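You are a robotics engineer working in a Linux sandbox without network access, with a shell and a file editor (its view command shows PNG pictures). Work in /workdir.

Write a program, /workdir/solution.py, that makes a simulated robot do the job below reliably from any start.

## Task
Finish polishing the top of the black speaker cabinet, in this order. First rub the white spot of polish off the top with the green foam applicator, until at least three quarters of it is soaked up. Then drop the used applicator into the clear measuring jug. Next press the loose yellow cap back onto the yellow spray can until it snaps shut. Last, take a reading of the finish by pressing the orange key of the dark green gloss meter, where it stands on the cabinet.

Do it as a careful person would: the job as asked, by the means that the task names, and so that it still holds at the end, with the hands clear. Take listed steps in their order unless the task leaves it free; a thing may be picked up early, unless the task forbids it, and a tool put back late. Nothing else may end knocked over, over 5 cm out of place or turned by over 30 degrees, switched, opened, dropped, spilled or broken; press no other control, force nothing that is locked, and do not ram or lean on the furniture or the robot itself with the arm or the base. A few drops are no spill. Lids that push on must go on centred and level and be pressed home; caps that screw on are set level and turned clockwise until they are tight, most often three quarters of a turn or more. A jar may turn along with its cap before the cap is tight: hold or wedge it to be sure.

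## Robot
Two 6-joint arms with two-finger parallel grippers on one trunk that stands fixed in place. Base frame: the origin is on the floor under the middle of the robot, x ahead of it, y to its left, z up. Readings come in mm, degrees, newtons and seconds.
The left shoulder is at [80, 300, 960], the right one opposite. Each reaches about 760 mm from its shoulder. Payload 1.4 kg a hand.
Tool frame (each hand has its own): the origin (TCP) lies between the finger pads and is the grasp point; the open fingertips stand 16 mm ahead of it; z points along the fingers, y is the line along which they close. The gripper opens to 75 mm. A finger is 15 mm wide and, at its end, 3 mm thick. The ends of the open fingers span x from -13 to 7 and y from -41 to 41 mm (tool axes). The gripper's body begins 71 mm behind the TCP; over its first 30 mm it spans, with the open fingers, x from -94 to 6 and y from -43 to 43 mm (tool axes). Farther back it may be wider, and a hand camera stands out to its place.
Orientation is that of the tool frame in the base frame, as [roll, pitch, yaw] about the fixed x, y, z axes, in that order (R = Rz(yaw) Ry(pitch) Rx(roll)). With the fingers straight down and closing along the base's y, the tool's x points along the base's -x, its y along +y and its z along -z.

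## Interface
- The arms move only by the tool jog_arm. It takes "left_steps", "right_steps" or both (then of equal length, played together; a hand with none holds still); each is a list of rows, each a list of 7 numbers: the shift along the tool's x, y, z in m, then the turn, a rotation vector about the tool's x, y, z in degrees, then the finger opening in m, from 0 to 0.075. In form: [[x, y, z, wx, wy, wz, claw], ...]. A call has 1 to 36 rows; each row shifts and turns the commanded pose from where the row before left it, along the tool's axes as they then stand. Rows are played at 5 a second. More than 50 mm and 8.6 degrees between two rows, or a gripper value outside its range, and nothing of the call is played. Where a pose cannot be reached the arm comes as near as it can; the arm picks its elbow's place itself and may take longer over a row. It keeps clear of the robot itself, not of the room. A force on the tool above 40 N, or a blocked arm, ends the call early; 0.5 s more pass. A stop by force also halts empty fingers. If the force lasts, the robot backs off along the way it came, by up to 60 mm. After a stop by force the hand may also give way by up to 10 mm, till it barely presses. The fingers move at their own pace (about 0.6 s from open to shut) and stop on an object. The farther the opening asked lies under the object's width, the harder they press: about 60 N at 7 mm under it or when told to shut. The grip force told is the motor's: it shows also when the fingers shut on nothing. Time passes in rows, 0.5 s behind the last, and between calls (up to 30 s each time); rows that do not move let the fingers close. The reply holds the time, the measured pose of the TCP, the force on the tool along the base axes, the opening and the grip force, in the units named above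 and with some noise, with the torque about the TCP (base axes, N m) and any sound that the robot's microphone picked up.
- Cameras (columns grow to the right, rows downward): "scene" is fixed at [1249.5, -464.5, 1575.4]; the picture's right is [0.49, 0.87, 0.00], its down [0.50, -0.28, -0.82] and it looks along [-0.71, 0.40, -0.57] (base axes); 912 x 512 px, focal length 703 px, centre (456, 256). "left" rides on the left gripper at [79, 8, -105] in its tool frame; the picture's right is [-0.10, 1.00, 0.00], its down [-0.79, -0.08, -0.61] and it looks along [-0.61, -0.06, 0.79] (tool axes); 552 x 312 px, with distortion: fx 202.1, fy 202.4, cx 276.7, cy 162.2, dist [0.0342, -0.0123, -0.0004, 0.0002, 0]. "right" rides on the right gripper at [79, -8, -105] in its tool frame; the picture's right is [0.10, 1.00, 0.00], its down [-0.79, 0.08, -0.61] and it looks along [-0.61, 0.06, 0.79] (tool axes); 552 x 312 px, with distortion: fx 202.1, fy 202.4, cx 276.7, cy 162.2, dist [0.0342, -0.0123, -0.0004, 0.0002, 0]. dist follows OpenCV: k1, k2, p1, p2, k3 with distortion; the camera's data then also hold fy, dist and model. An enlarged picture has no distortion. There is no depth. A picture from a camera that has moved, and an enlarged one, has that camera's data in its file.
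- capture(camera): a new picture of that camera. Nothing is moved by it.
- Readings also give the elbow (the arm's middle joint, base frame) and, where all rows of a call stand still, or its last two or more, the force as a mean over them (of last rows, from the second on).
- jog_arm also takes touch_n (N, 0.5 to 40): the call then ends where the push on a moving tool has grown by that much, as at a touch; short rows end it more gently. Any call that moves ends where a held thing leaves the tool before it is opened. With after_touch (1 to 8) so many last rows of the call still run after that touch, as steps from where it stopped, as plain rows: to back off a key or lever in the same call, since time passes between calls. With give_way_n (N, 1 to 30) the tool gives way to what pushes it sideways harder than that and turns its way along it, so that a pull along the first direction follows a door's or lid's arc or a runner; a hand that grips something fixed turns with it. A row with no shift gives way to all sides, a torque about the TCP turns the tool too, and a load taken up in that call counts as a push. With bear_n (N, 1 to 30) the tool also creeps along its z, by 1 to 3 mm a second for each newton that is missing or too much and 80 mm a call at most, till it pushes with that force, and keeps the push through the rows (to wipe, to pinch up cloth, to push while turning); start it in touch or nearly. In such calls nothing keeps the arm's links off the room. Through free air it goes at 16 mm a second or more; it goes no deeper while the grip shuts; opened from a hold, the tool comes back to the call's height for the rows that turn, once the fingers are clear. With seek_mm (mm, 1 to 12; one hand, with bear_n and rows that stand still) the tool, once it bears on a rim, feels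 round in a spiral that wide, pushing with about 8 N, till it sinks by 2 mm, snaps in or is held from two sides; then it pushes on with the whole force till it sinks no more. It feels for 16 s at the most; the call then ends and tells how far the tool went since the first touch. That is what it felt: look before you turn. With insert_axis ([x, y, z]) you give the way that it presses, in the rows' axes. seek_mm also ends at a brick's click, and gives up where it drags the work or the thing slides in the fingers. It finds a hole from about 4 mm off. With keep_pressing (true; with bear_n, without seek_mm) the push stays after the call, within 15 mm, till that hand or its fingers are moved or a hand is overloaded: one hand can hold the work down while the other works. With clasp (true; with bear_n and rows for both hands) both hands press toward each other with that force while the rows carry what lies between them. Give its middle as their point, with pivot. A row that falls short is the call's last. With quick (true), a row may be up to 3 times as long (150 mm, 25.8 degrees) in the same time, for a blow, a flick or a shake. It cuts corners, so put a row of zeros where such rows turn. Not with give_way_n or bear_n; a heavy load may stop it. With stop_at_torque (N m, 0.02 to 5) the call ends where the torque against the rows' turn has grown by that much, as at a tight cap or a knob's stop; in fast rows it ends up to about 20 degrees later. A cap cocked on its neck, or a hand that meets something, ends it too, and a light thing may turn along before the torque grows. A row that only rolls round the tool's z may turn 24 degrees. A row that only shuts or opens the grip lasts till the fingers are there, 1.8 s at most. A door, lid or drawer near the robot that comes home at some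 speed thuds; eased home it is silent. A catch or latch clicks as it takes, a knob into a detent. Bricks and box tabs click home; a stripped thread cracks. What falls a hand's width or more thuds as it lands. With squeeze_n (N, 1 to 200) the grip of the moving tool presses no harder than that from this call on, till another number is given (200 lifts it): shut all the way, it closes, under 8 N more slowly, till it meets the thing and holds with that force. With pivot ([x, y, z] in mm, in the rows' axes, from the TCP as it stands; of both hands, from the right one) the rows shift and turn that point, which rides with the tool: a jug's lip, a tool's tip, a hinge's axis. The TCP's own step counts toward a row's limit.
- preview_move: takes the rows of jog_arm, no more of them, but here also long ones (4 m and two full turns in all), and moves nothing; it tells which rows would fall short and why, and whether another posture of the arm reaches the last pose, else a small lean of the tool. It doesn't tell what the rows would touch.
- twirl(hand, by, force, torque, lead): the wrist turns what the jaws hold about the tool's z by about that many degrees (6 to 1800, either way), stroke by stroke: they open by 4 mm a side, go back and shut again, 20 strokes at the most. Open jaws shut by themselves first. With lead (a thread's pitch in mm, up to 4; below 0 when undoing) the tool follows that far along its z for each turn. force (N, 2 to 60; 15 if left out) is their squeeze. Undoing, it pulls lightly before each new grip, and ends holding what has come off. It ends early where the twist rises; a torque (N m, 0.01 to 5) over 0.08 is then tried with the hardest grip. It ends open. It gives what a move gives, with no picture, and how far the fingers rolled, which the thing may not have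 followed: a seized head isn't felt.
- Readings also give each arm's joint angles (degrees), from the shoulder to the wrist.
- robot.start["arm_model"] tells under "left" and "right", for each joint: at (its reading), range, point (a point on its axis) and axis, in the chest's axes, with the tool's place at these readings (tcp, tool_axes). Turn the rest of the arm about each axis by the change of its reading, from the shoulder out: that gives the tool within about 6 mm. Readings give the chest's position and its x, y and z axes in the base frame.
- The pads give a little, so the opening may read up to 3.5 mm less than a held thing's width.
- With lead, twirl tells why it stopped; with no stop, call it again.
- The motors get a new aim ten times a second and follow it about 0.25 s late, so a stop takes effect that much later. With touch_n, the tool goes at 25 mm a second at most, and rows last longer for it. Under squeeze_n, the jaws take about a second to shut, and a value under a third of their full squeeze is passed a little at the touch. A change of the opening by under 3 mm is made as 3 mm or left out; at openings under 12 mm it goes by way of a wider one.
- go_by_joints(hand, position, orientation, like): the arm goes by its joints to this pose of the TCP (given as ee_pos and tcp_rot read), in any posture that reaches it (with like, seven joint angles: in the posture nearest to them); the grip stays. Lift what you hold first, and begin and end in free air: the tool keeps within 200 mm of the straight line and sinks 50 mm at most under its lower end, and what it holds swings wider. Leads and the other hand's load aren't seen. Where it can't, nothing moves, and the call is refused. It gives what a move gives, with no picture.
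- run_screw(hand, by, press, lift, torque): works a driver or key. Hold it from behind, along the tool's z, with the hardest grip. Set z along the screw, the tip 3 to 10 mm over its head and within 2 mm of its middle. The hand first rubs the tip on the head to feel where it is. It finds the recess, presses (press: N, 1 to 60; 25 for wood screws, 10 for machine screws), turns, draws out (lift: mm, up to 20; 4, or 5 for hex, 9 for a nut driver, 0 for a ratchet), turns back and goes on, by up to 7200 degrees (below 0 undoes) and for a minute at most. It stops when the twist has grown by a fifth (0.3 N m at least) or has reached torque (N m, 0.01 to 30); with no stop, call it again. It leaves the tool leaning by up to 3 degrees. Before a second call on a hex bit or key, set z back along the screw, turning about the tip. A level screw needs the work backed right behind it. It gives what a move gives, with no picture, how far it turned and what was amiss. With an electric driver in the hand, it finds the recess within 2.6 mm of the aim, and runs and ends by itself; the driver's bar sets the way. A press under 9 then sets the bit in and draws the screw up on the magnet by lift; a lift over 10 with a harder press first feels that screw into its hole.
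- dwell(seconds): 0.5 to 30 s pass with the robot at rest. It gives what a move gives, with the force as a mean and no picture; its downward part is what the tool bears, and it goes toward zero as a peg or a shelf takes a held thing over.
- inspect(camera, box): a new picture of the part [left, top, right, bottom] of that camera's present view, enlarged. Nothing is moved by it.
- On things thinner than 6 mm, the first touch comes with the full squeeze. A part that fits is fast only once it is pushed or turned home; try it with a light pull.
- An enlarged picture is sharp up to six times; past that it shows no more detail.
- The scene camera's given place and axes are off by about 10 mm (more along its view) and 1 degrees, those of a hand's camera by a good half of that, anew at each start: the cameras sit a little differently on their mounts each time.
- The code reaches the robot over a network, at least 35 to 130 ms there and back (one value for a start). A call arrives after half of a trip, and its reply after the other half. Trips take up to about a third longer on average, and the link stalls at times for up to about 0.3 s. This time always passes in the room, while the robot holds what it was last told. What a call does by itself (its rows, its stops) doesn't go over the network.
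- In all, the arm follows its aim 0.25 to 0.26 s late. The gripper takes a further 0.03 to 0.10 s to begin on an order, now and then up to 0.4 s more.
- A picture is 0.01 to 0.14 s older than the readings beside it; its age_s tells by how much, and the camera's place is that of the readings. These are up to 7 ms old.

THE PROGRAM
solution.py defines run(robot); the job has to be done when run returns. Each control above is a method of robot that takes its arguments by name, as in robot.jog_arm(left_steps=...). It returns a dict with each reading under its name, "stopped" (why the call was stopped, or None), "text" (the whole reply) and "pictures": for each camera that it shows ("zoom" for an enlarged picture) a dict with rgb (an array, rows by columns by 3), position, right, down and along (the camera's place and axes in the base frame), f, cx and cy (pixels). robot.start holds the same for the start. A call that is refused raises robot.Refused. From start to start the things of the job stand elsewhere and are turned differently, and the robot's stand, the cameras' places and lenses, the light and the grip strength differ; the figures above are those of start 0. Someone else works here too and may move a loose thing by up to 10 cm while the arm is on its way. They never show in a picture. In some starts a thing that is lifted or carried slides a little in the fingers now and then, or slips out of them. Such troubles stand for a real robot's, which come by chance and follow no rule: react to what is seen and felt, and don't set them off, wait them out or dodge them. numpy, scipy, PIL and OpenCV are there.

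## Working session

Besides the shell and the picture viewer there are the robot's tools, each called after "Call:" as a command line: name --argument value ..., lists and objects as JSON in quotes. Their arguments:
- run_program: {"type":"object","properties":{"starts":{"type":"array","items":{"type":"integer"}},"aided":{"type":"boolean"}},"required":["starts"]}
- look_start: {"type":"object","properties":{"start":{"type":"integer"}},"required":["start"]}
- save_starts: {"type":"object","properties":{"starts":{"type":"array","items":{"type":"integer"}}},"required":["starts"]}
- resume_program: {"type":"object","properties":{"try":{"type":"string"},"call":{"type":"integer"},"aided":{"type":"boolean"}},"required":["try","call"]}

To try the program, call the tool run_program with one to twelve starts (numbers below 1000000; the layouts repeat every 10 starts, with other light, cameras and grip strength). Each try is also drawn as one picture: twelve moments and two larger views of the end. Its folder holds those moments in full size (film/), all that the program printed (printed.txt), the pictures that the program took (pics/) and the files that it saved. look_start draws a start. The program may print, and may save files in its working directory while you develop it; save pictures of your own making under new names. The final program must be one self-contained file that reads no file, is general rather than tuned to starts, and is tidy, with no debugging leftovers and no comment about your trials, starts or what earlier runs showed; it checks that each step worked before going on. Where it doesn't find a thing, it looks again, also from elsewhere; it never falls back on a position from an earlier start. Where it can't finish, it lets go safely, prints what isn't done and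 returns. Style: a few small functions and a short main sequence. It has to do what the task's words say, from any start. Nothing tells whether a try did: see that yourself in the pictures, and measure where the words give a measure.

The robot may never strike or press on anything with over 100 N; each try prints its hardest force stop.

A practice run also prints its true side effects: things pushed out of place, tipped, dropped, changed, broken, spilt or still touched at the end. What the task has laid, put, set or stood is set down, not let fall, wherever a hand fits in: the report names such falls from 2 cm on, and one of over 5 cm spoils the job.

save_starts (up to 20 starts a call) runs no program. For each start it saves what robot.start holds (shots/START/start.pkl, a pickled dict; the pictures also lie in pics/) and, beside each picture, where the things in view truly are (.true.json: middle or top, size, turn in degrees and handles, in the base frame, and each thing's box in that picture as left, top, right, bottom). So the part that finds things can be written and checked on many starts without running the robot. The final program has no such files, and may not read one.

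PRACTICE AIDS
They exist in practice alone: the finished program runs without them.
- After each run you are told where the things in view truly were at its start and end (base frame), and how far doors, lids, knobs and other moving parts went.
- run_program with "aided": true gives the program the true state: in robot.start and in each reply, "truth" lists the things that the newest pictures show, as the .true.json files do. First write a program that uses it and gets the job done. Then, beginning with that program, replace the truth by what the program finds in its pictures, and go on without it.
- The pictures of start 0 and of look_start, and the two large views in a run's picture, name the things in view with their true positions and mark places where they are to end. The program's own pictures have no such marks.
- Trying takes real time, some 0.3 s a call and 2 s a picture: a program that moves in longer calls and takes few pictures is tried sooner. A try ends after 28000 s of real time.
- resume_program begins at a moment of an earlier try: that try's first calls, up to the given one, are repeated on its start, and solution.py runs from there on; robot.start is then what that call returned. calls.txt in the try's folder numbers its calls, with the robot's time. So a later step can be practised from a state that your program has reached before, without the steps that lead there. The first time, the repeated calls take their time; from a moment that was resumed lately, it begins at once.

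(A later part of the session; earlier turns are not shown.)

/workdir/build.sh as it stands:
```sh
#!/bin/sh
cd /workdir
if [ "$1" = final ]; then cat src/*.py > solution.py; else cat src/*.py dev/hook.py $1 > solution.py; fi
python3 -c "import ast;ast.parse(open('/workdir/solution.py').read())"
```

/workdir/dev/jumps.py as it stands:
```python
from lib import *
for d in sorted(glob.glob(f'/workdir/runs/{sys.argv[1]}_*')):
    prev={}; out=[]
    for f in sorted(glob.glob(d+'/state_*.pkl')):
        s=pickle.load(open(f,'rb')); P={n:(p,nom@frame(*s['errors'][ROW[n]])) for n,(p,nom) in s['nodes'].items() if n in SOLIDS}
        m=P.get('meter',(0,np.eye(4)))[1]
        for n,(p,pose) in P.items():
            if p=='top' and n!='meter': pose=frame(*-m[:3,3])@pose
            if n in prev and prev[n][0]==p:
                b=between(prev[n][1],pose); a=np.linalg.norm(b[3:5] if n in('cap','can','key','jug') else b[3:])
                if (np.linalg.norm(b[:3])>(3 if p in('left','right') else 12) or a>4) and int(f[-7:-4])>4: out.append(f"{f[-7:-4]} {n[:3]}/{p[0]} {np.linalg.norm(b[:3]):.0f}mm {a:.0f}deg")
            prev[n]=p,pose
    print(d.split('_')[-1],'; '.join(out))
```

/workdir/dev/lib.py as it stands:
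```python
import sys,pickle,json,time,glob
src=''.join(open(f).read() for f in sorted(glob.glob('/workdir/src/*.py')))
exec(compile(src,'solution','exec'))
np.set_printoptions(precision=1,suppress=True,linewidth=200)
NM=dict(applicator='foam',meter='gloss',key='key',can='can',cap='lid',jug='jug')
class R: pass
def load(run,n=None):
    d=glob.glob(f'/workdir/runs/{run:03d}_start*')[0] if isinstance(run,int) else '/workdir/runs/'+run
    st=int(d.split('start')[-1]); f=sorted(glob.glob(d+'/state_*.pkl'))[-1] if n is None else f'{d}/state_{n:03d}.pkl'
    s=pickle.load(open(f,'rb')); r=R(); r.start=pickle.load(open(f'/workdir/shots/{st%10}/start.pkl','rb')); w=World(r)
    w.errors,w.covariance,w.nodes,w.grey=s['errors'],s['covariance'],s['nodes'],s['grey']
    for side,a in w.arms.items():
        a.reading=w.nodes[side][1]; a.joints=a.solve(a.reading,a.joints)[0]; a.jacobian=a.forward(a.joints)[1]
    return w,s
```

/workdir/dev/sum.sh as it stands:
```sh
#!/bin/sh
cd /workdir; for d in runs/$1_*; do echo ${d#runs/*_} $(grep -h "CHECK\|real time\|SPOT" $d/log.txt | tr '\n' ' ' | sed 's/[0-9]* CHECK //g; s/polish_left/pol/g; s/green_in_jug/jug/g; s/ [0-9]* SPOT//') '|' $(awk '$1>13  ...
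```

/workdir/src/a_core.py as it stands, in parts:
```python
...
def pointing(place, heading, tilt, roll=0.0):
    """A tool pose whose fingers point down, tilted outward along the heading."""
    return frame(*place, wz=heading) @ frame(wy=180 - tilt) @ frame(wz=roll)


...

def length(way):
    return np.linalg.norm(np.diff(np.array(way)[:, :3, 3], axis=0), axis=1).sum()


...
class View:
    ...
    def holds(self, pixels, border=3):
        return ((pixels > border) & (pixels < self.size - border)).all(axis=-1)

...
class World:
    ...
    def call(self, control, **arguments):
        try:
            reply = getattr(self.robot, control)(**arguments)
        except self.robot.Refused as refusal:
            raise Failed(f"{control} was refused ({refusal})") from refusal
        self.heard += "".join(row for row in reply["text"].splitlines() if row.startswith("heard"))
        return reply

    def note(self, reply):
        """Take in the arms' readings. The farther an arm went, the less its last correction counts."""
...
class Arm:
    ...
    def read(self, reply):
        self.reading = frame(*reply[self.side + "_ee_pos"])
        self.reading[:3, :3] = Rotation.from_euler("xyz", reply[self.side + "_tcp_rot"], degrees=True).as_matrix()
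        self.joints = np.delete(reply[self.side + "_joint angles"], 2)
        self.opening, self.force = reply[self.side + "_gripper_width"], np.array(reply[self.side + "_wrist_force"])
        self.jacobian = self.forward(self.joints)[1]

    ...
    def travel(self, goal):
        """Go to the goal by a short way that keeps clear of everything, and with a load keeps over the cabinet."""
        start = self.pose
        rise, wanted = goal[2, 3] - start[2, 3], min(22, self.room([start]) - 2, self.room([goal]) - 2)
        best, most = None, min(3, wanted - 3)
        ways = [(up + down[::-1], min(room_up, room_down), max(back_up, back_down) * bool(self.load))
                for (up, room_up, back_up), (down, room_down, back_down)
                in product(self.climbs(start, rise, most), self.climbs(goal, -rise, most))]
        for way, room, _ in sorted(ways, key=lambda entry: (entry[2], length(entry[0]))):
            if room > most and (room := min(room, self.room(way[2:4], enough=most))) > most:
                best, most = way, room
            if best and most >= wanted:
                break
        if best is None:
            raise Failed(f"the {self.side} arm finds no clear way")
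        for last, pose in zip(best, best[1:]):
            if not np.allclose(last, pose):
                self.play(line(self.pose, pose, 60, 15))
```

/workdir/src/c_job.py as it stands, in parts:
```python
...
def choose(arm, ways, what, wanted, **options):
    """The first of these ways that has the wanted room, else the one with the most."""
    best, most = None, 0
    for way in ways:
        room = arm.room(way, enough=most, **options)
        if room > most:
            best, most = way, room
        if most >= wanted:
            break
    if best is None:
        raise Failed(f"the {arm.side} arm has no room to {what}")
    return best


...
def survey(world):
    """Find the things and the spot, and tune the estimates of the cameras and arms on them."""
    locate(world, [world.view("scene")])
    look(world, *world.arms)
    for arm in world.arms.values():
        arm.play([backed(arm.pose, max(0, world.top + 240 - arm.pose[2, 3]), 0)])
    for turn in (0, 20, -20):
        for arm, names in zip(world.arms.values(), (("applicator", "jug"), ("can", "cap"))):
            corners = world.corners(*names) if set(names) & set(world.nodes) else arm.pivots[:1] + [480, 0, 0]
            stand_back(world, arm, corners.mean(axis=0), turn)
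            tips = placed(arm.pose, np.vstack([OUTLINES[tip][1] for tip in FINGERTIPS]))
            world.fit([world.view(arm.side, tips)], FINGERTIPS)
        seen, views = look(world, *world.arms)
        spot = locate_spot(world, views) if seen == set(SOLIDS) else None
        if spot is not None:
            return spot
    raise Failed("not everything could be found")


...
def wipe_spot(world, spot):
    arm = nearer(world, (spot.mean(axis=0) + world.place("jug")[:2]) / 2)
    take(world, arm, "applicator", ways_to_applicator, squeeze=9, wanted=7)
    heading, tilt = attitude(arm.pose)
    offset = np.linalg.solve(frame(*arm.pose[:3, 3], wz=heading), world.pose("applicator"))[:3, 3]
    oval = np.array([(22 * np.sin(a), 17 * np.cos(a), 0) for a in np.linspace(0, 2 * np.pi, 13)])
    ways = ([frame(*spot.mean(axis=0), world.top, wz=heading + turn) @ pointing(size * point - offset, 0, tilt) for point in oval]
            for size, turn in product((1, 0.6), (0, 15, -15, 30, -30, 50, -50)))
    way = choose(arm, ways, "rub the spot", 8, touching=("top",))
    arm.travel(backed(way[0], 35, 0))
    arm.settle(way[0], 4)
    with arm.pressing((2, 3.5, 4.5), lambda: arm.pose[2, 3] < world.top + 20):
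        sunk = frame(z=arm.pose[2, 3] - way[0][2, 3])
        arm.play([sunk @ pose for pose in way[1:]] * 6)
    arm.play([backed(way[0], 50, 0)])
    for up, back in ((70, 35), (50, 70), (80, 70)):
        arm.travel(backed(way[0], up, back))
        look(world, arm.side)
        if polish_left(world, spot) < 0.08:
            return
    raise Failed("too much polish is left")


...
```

```bash
cd /workdir && python3 - <<'P'
p='src/a_core.py'; s=open(p).read()
def rep(a,b):
    global s
    assert s.count(a)==1,a
    s=s.replace(a,b)
rep('def length(way):','def span(way):'); rep('length(entry[0])','span(entry[0])')
s=s.replace('def span(way):','def way_length(way):').replace('span(entry[0])','way_length(entry[0])')
open(p,'w').write(s)
p='src/c_job.py'; s=open(p).read()
rep('''    best, most = None, 0
    for way in ways:''','''    best, most = None, -3
    for way in ways:''')
rep('''pointing(size * point - offset, 0, tilt) for point in oval]
            for size, turn in product((1, 0.6), (0, 15, -15, 30, -30, 50, -50)))''','''pointing(size * point - offset, 0, tilt + more) for point in oval]
            for more, size, turn in product((0, 10), (1, 0.6), (0, 15, -15, 30, -30, 50, -50)))''')
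rep('for pose in way[1:]] * 6)','for pose in way[1:]] * 10)')
rep('''            for arm in world.arms.values():
                holds(world, arm)
''','''            world.note(world.call("dwell", seconds=1.5))
            for arm in world.arms.values():
                holds(world, arm)
''')
open(p,'w').write(s)
P
./build.sh
```

```text
(no output)
```

Call:
run_program --starts '[52340,61771,70022,88883,90914,123455,234566,345677,456788,567899,678903,789015]'

```text
start 52340: the program ran to its end; ended at 203 s after 171 calls; force stops 0; side effects: none; picture: runs/019_start52340/film.png
truly, at the start (base frame, mm): green foam applicator middle [546.0, 131.0, 767.0]; measuring jug middle [540.0, 265.0, 823.0], turned 90.0 degrees; furniture polish can middle [498.0, -219.0, 847.0], turned -78.0 degrees; orange meter key middle [573.0, -130.0, 816.0], slid to -0.0 (shut 0.0, open 3.0); masking disc middle [543.0, 378.0, 747.0], turned 127.0 degrees; masking disc middle [542.0, 171.0, 747.0], turned 90.0 degrees; lid middle [600.0, -240.0, 776.0], turned 90.0 degrees; gloss meter middle [540.0, -130.0, 781.0], turned 90.0 degrees; masked speaker cabinet middle [542.0, 255.0, 584.0], turned 90.0 degrees; masking disc middle [543.0, 584.0, 747.0], turned 164.0 degrees
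truly, at the end (base frame, mm): green foam applicator middle [540.0, 252.0, 802.0]; measuring jug middle [540.0, 265.0, 823.0], turned 90.0 degrees; furniture polish can middle [498.0, -220.0, 847.0], turned -78.0 degrees; orange meter key middle [573.0, -130.0, 816.0], slid to -0.0 (shut 0.0, open 3.0); lid middle [498.0, -220.0, 940.0], turned 71.0 degrees; gloss meter middle [540.0, -130.0, 781.0], turned 90.0 degrees; masking disc middle [543.0, 171.0, 747.0], turned 90.0 degrees; masking disc middle [543.0, 378.0, 747.0], turned 127.0 degrees; masking disc middle [543.0, 584.0, 747.0], turned 164.0 degrees
truly, parts that move: orange meter key slides from 0 (shut) to 3 (open) mm: -0 at the start, -0 to 2 on the way, -0 at the end
All four steps are done.

start 61771: the program ran to its end; ended at 191 s after 160 calls; force stops 0; side effects: none; picture: runs/019_start61771/film.png
truly, at the start (base frame, mm): green foam applicator middle [540.0, 220.0, 767.0]; measuring jug middle [540.0, 365.0, 823.0], turned 90.0 degrees; furniture polish can middle [466.0, -117.0, 847.0], turned -106.0 degrees; orange meter key middle [573.0, -30.0, 816.0], slid to -0.0 (shut 0.0, open 3.0); masking disc middle [542.0, 271.0, 747.0], turned 90.0 degrees; masking disc middle [543.0, 478.0, 747.0], turned 127.0 degrees; lid middle [600.0, -140.0, 776.0], turned 90.0 degrees; gloss meter middle [540.0, -30.0, 781.0], turned 90.0 degrees; masked speaker cabinet middle [542.0, 355.0, 584.0], turned 90.0 degrees; masking disc middle [543.0, 684.0, 747.0], turned 164.0 degrees
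truly, at the end (base frame, mm): green foam applicator middle [530.0, 348.0, 802.0]; measuring jug middle [540.0, 365.0, 823.0], turned 90.0 degrees; furniture polish can middle [466.0, -117.0, 847.0], turned -106.0 degrees; orange meter key middle [573.0, -30.0, 816.0], slid to -0.0 (shut 0.0, open 3.0); lid middle [466.0, -117.0, 940.0], turned 86.0 degrees; gloss meter middle [540.0, -30.0, 781.0], turned 90.0 degrees; masking disc middle [543.0, 271.0, 747.0], turned 90.0 degrees; masking disc middle [543.0, 478.0, 747.0], turned 127.0 degrees
truly, parts that move: orange meter key slides from 0 (shut) to 3 (open) mm: -0 at the start, -0 to 2.2 on the way, -0 at the end
All four steps are done.

start 70022: the program ran to its end; ended at 197 s after 164 calls; force stops 0; side effects: none; picture: runs/019_start70022/film.png
truly, at the start (base frame, mm): green foam applicator middle [533.0, 127.0, 767.0]; measuring jug middle [540.0, 265.0, 823.0], turned 90.0 degrees; furniture polish can middle [476.0, -214.0, 847.0], turned -1.0 degrees; orange meter key middle [573.0, -130.0, 816.0], slid to -0.0 (shut 0.0, open 3.0); masking disc middle [543.0, 378.0, 747.0], turned 127.0 degrees; lid middle [600.0, -240.0, 776.0], turned 90.0 degrees; masking disc middle [542.0, 171.0, 747.0], turned 90.0 degrees; gloss meter middle [540.0, -130.0, 781.0], turned 90.0 degrees; masked speaker cabinet middle [542.0, 255.0, 584.0], turned 90.0 degrees; masking disc middle [543.0, 584.0, 747.0], turned 164.0 degrees
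truly, at the end (base frame, mm): green foam applicator middle [547.0, 252.0, 802.0]; measuring jug middle [540.0, 265.0, 823.0], turned 90.0 degrees; furniture polish can middle [477.0, -214.0, 847.0], turned -1.0 degrees; orange meter key middle [573.0, -130.0, 816.0], slid to -0.0 (shut 0.0, open 3.0); lid middle [477.0, -214.0, 940.0], turned 79.0 degrees; gloss meter middle [540.0, -130.0, 781.0], turned 90.0 degrees; masking disc middle [543.0, 171.0, 747.0], turned 90.0 degrees; masking disc middle [543.0, 378.0, 747.0], turned 127.0 degrees; masking disc middle [543.0, 584.0, 747.0], turned 164.0 degrees
truly, parts that move: orange meter key slides from 0 (shut) to 3 (open) mm: -0 at the start, -0 to 3 on the way, -0 at the end
All four steps are done.

start 88883: the program ran to its end; ended at 208 s after 166 calls; force stops 0; side effects: none; picture: runs/019_start88883/film.png
truly, at the start (base frame, mm): green foam applicator middle [590.0, 120.0, 767.0]; measuring jug middle [590.0, 265.0, 823.0], turned 90.0 degrees; furniture polish can middle [511.0, -203.0, 847.0], turned -103.0 degrees; orange meter key middle [623.0, -130.0, 816.0], slid to -0.0 (shut 0.0, open 3.0); masking disc middle [593.0, 378.0, 747.0], turned 127.0 degrees; masking disc middle [592.0, 171.0, 747.0], turned 90.0 degrees; gloss meter middle [590.0, -130.0, 781.0], turned 90.0 degrees; lid middle [650.0, -240.0, 776.0], turned 90.0 degrees; masked speaker cabinet middle [592.0, 255.0, 584.0], turned 90.0 degrees; masking disc middle [593.0, 584.0, 747.0], turned 164.0 degrees
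truly, at the end (base frame, mm): green foam applicator middle [592.0, 250.0, 802.0]; measuring jug middle [590.0, 265.0, 823.0], turned 90.0 degrees; furniture polish can middle [511.0, -203.0, 847.0], turned -103.0 degrees; orange meter key middle [623.0, -130.0, 816.0], slid to -0.0 (shut 0.0, open 3.0); lid middle [511.0, -203.0, 940.0], turned 89.0 degrees; gloss meter middle [590.0, -130.0, 781.0], turned 90.0 degrees; masking disc middle [593.0, 171.0, 747.0], turned 90.0 degrees; masking disc middle [593.0, 378.0, 747.0], turned 127.0 degrees; masking disc middle [593.0, 584.0, 747.0], turned 164.0 degrees
truly, parts that move: orange meter key slides from 0 (shut) to 3 (open) mm: -0 at the start, -0 to 2.2 on the way, -0 at the end
All four steps are done.

start 90914: the program ran to its end; ended at 192 s after 151 calls; force stops 0; side effects: none; picture: runs/019_start90914/film.png
truly, at the start (base frame, mm): green foam applicator middle [540.0, 170.0, 767.0]; measuring jug middle [540.0, 315.0, 823.0], turned 90.0 degrees; furniture polish can middle [501.0, -167.0, 847.0], turned 98.0 degrees; orange meter key middle [573.0, -80.0, 816.0], slid to -0.0 (shut 0.0, open 3.0); masking disc middle [542.0, 221.0, 747.0], turned 90.0 degrees; masking disc middle [543.0, 428.0, 747.0], turned 127.0 degrees; lid middle [600.0, -190.0, 776.0], turned 90.0 degrees; gloss meter middle [540.0, -80.0, 781.0], turned 90.0 degrees; masked speaker cabinet middle [542.0, 305.0, 584.0], turned 90.0 degrees; masking disc middle [543.0, 634.0, 747.0], turned 164.0 degrees
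truly, at the end (base frame, mm): green foam applicator middle [538.0, 296.0, 802.0]; measuring jug middle [540.0, 315.0, 823.0], turned 90.0 degrees; furniture polish can middle [502.0, -168.0, 847.0], turned 98.0 degrees; orange meter key middle [573.0, -80.0, 816.0], slid to -0.0 (shut 0.0, open 3.0); lid middle [502.0, -168.0, 940.0], turned 80.0 degrees; gloss meter middle [540.0, -80.0, 781.0], turned 90.0 degrees; masking disc middle [543.0, 221.0, 747.0], turned 90.0 degrees; masking disc middle [543.0, 428.0, 747.0], turned 127.0 degrees
truly, parts that move: orange meter key slides from 0 (shut) to 3 (open) mm: -0 at the start, -0 to 2 on the way, -0 at the end
All four steps are done.

start 123455: the program ran to its end; ended at 193 s after 152 calls; force stops 0; side effects: none; picture: runs/019_start123455/film.png
truly, at the start (base frame, mm): green foam applicator middle [540.0, 170.0, 767.0]; measuring jug middle [540.0, 315.0, 823.0], turned 90.0 degrees; furniture polish can middle [504.0, -184.0, 847.0], turned -32.0 degrees; orange meter key middle [573.0, -80.0, 816.0], slid to -0.0 (shut 0.0, open 3.0); masking disc middle [542.0, 221.0, 747.0], turned 90.0 degrees; masking disc middle [543.0, 428.0, 747.0], turned 127.0 degrees; lid middle [600.0, -190.0, 776.0], turned 90.0 degrees; gloss meter middle [540.0, -80.0, 781.0], turned 90.0 degrees; masked speaker cabinet middle [542.0, 305.0, 584.0], turned 90.0 degrees; masking disc middle [543.0, 634.0, 747.0], turned 164.0 degrees
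truly, at the end (base frame, mm): green foam applicator middle [546.0, 298.0, 802.0]; measuring jug middle [540.0, 315.0, 823.0], turned 90.0 degrees; furniture polish can middle [504.0, -184.0, 847.0], turned -32.0 degrees; orange meter key middle [573.0, -80.0, 816.0], slid to -0.0 (shut 0.0, open 3.0); lid middle [504.0, -184.0, 940.0], turned 71.0 degrees; gloss meter middle [540.0, -80.0, 781.0], turned 90.0 degrees; masking disc middle [543.0, 221.0, 747.0], turned 90.0 degrees; masking disc middle [543.0, 428.0, 747.0], turned 127.0 degrees
truly, parts that move: orange meter key slides from 0 (shut) to 3 (open) mm: -0 at the start, -0 to 2.8 on the way, -0 at the end
All four steps are done.

start 234566: the program ran to its end; ended at 185 s after 151 calls; force stops 0; side effects: none; picture: runs/019_start234566/film.png
truly, at the start (base frame, mm): green foam applicator middle [490.0, 120.0, 767.0]; measuring jug middle [490.0, 265.0, 823.0], turned 90.0 degrees; furniture polish can middle [409.0, -261.0, 847.0], turned -86.0 degrees; orange meter key middle [523.0, -130.0, 816.0], slid to -0.0 (shut 0.0, open 3.0); lid middle [550.0, -240.0, 776.0], turned 90.0 degrees; gloss meter middle [490.0, -130.0, 781.0], turned 90.0 degrees; masking disc middle [493.0, 378.0, 747.0], turned 127.0 degrees; masking disc middle [492.0, 171.0, 747.0], turned 90.0 degrees; masked speaker cabinet middle [492.0, 255.0, 584.0], turned 90.0 degrees; masking disc middle [493.0, 584.0, 747.0], turned 164.0 degrees
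truly, at the end (base frame, mm): green foam applicator middle [500.0, 259.0, 802.0]; measuring jug middle [490.0, 265.0, 823.0], turned 90.0 degrees; furniture polish can middle [410.0, -262.0, 847.0], turned -86.0 degrees; orange meter key middle [523.0, -130.0, 816.0], slid to -0.0 (shut 0.0, open 3.0); lid middle [410.0, -262.0, 940.0], turned 115.0 degrees; gloss meter middle [490.0, -130.0, 781.0], turned 90.0 degrees; masking disc middle [492.0, 171.0, 747.0], turned 90.0 degrees; masking disc middle [493.0, 378.0, 747.0], turned 127.0 degrees; masking disc middle [493.0, 584.0, 747.0], turned 164.0 degrees
truly, parts that move: orange meter key slides from 0 (shut) to 3 (open) mm: -0 at the start, -0 to 1.9 on the way, -0 at the end
All four steps are done.

start 345677: the program ran to its end; ended at 199 s after 162 calls; force stops 0; side effects: none; picture: runs/019_start345677/film.png
truly, at the start (base frame, mm): green foam applicator middle [540.0, 220.0, 767.0]; measuring jug middle [540.0, 365.0, 823.0], turned 90.0 degrees; furniture polish can middle [480.0, -104.0, 847.0], turned -8.0 degrees; orange meter key middle [573.0, -30.0, 816.0], slid to -0.0 (shut 0.0, open 3.0); masking disc middle [542.0, 271.0, 747.0], turned 90.0 degrees; masking disc middle [543.0, 478.0, 747.0], turned 127.0 degrees; lid middle [600.0, -140.0, 776.0], turned 90.0 degrees; gloss meter middle [540.0, -30.0, 781.0], turned 90.0 degrees; masked speaker cabinet middle [542.0, 355.0, 584.0], turned 90.0 degrees; masking disc middle [543.0, 684.0, 747.0], turned 164.0 degrees
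truly, at the end (base frame, mm): green foam applicator middle [545.0, 350.0, 802.0]; measuring jug middle [540.0, 365.0, 823.0], turned 90.0 degrees; furniture polish can middle [481.0, -104.0, 847.0], turned -8.0 degrees; orange meter key middle [573.0, -30.0, 816.0], slid to -0.0 (shut 0.0, open 3.0); lid middle [481.0, -104.0, 940.0], turned 101.0 degrees; gloss meter middle [540.0, -30.0, 781.0], turned 90.0 degrees; masking disc middle [543.0, 271.0, 747.0], turned 90.0 degrees; masking disc middle [543.0, 478.0, 747.0], turned 127.0 degrees
truly, parts that move: orange meter key slides from 0 (shut) to 3 (open) mm: -0 at the start, -0 to 3 on the way, -0 at the end
All four steps are done.

start 456788: the program ran to its end; ended at 203 s after 160 calls; force stops 0; side effects: none; picture: runs/019_start456788/film.png
truly, at the start (base frame, mm): green foam applicator middle [590.0, 170.0, 767.0]; measuring jug middle [590.0, 315.0, 823.0], turned 90.0 degrees; furniture polish can middle [537.0, -201.0, 847.0], turned 145.0 degrees; orange meter key middle [623.0, -80.0, 816.0], slid to -0.0 (shut 0.0, open 3.0); masking disc middle [592.0, 221.0, 747.0], turned 90.0 degrees; masking disc middle [593.0, 428.0, 747.0], turned 127.0 degrees; lid middle [650.0, -190.0, 776.0], turned 90.0 degrees; gloss meter middle [590.0, -80.0, 781.0], turned 90.0 degrees; masked speaker cabinet middle [592.0, 305.0, 584.0], turned 90.0 degrees; masking disc middle [593.0, 634.0, 747.0], turned 164.0 degrees
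truly, at the end (base frame, mm): green foam applicator middle [596.0, 307.0, 802.0]; measuring jug middle [590.0, 315.0, 823.0], turned 90.0 degrees; furniture polish can middle [538.0, -201.0, 847.0], turned 144.0 degrees; orange meter key middle [623.0, -80.0, 816.0], slid to -0.0 (shut 0.0, open 3.0); lid middle [538.0, -201.0, 940.0], turned 65.0 degrees; gloss meter middle [590.0, -80.0, 781.0], turned 90.0 degrees; masking disc middle [592.0, 221.0, 747.0], turned 90.0 degrees; masking disc middle [593.0, 428.0, 747.0], turned 127.0 degrees
truly, parts that move: orange meter key slides from 0 (shut) to 3 (open) mm: -0 at the start, -0 to 3 on the way, -0 at the end
All four steps are done.

start 567899: the program ran to its end; ended at 184 s after 145 calls; force stops 0; side effects: none; picture: runs/019_start567899/film.png
truly, at the start (base frame, mm): green foam applicator middle [540.0, 170.0, 767.0]; measuring jug middle [540.0, 315.0, 823.0], turned 90.0 degrees; furniture polish can middle [462.0, -159.0, 847.0], turned 20.0 degrees; orange meter key middle [573.0, -80.0, 816.0], slid to -0.0 (shut 0.0, open 3.0); masking disc middle [542.0, 221.0, 747.0], turned 90.0 degrees; masking disc middle [543.0, 428.0, 747.0], turned 127.0 degrees; lid middle [600.0, -190.0, 776.0], turned 90.0 degrees; gloss meter middle [540.0, -80.0, 781.0], turned 90.0 degrees; masked speaker cabinet middle [542.0, 305.0, 584.0], turned 90.0 degrees; masking disc middle [543.0, 634.0, 747.0], turned 164.0 degrees
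truly, at the end (base frame, mm): green foam applicator middle [540.0, 293.0, 802.0]; measuring jug middle [540.0, 315.0, 823.0], turned 90.0 degrees; furniture polish can middle [462.0, -159.0, 847.0], turned 20.0 degrees; orange meter key middle [573.0, -80.0, 816.0], slid to -0.0 (shut 0.0, open 3.0); lid middle [462.0, -159.0, 940.0], turned 95.0 degrees; gloss meter middle [540.0, -80.0, 781.0], turned 90.0 degrees; masking disc middle [542.0, 221.0, 747.0], turned 90.0 degrees; masking disc middle [543.0, 428.0, 747.0], turned 127.0 degrees
truly, parts that move: orange meter key slides from 0 (shut) to 3 (open) mm: -0 at the start, -0 to 3 on the way, -0 at the end
All four steps are done.

start 678903: the program ran to its end; ended at 203 s after 168 calls; force stops 0; side effects: none; picture: runs/019_start678903/film.png
truly, at the start (base frame, mm): green foam applicator middle [590.0, 120.0, 767.0]; measuring jug middle [590.0, 265.0, 823.0], turned 90.0 degrees; furniture polish can middle [511.0, -203.0, 847.0], turned -103.0 degrees; orange meter key middle [623.0, -130.0, 816.0], slid to -0.0 (shut 0.0, open 3.0); masking disc middle [593.0, 378.0, 747.0], turned 127.0 degrees; masking disc middle [592.0, 171.0, 747.0], turned 90.0 degrees; gloss meter middle [590.0, -130.0, 781.0], turned 90.0 degrees; lid middle [650.0, -240.0, 776.0], turned 90.0 degrees; masked speaker cabinet middle [592.0, 255.0, 584.0], turned 90.0 degrees; masking disc middle [593.0, 584.0, 747.0], turned 164.0 degrees
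truly, at the end (base frame, mm): green foam applicator middle [597.0, 260.0, 802.0]; measuring jug middle [590.0, 265.0, 823.0], turned 90.0 degrees; furniture polish can middle [511.0, -203.0, 847.0], turned -103.0 degrees; orange meter key middle [623.0, -130.0, 816.0], slid to -0.0 (shut 0.0, open 3.0); lid middle [511.0, -203.0, 940.0], turned 84.0 degrees; gloss meter middle [590.0, -130.0, 781.0], turned 90.0 degrees; masking disc middle [592.0, 171.0, 747.0], turned 90.0 degrees; masking disc middle [593.0, 378.0, 747.0], turned 127.0 degrees; masking disc middle [593.0, 584.0, 747.0], turned 164.0 degrees
truly, parts that move: orange meter key slides from 0 (shut) to 3 (open) mm: -0 at the start, -0 to 3 on the way, -0 at the end
All four steps are done.

start 789015: the program ran to its end; ended at 180 s after 144 calls; force stops 0; side effects: none; picture: runs/019_start789015/film.png
truly, at the start (base frame, mm): green foam applicator middle [540.0, 170.0, 767.0]; measuring jug middle [540.0, 315.0, 823.0], turned 90.0 degrees; furniture polish can middle [504.0, -184.0, 847.0], turned -32.0 degrees; orange meter key middle [573.0, -80.0, 816.0], slid to -0.0 (shut 0.0, open 3.0); masking disc middle [542.0, 221.0, 747.0], turned 90.0 degrees; masking disc middle [543.0, 428.0, 747.0], turned 127.0 degrees; lid middle [600.0, -190.0, 776.0], turned 90.0 degrees; gloss meter middle [540.0, -80.0, 781.0], turned 90.0 degrees; masked speaker cabinet middle [542.0, 305.0, 584.0], turned 90.0 degrees; masking disc middle [543.0, 634.0, 747.0], turned 164.0 degrees
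truly, at the end (base frame, mm): green foam applicator middle [546.0, 294.0, 802.0]; measuring jug middle [540.0, 315.0, 823.0], turned 90.0 degrees; furniture polish can middle [504.0, -185.0, 847.0], turned -33.0 degrees; orange meter key middle [573.0, -80.0, 816.0], slid to -0.0 (shut 0.0, open 3.0); lid middle [504.0, -185.0, 940.0], turned 69.0 degrees; gloss meter middle [540.0, -80.0, 781.0], turned 90.0 degrees; masking disc middle [543.0, 221.0, 747.0], turned 90.0 degrees; masking disc middle [543.0, 428.0, 747.0], turned 127.0 degrees
truly, parts that move: orange meter key slides from 0 (shut) to 3 (open) mm: -0 at the start, -0 to 1.9 on the way, -0 at the end
All four steps are done.
```

```bash
cd /workdir && dev/sum.sh 019; python3 dev/jumps.py 019
```

```text
start123455 [525.1 29.1] [39. 42.] 1287.0 pol 0.06 jug 1410.75 real time 581 | | 61 thud;128 snap;146 click;
start234566 [481.7 -30.6] [39. 40.5] 1309.5 pol 0.29 pol 0.05 jug 1278.0 real time 561 | 20 key* 0.71;35 met* 0.53;98 can* 0.64; | 71 thud;127 snap;146 click;
start345677 [544.2 74. ] [40.5 42. ] 1334.25 pol 0.05 jug 1109.25 real time 562 | | 63 thud;137 snap;156 click;
start456788 [584. 23.] [39. 40.5] 1271.25 pol 0.05 jug 1264.5 real time 593 | | 135 snap;154 click;
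start52340 [537.3 -17.3] [39. 42.] 1327.5 pol 0.05 jug 1980.0 real time 586 | 131 key* 1.00; can* 0.85; | 76 thud;148 snap;165 click;
start567899 [531.5 25.9] [39. 42.] 1278.0 pol 0.06 jug 1050.75 real time 551 | 80 met* 0.55; | 60 thud;120 snap;139 click;
start61771 [548. 72.9] [39. 42.] 1320.75 pol 0.04 jug 1935.0 real time 537 | | 65 thud;133 snap;154 click;
start678903 [587.7 -24.8] [40.5 40.5] 1334.25 pol 0.04 jug 823.5 real time 579 | | 68 thud;141 snap;162 click;
start70022 [530.1 -25.3] [40.5 42. ] 1329.75 pol 0.12 pol 0.06 jug 1201.5 real time 574 | | 75 thud;139 snap;157 click;
start789015 [527. 27.1] [39. 42.] 1293.75 pol 0.03 jug 902.25 real time 544 | | 62 thud;118 snap;138 click;
start88883 [592.6 -19.5] [40.5 42. ] 1365.75 pol 0.11 pol 0.03 jug 1719.0 real time 584 | | 77 thud;141 snap;160 click;
start90914 [527.3 28.6] [39. 42.] 1300.5 pol 0.04 jug 2034.0 real time 532 | | 64 thud;126 snap;144 click;
start123455 102 cap/r 7mm 6deg
start234566 
start345677 111 cap/r 3mm 5deg
start456788 109 cap/r 4mm 5deg
start52340 
start567899 093 cap/r 5mm 1deg
start61771 099 cap/r 4mm 3deg
start678903 120 cap/r 3mm 2deg
start70022 107 cap/r 5mm 3deg
start789015 
start88883 
start90914 110 cap/r 2mm 5deg
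```

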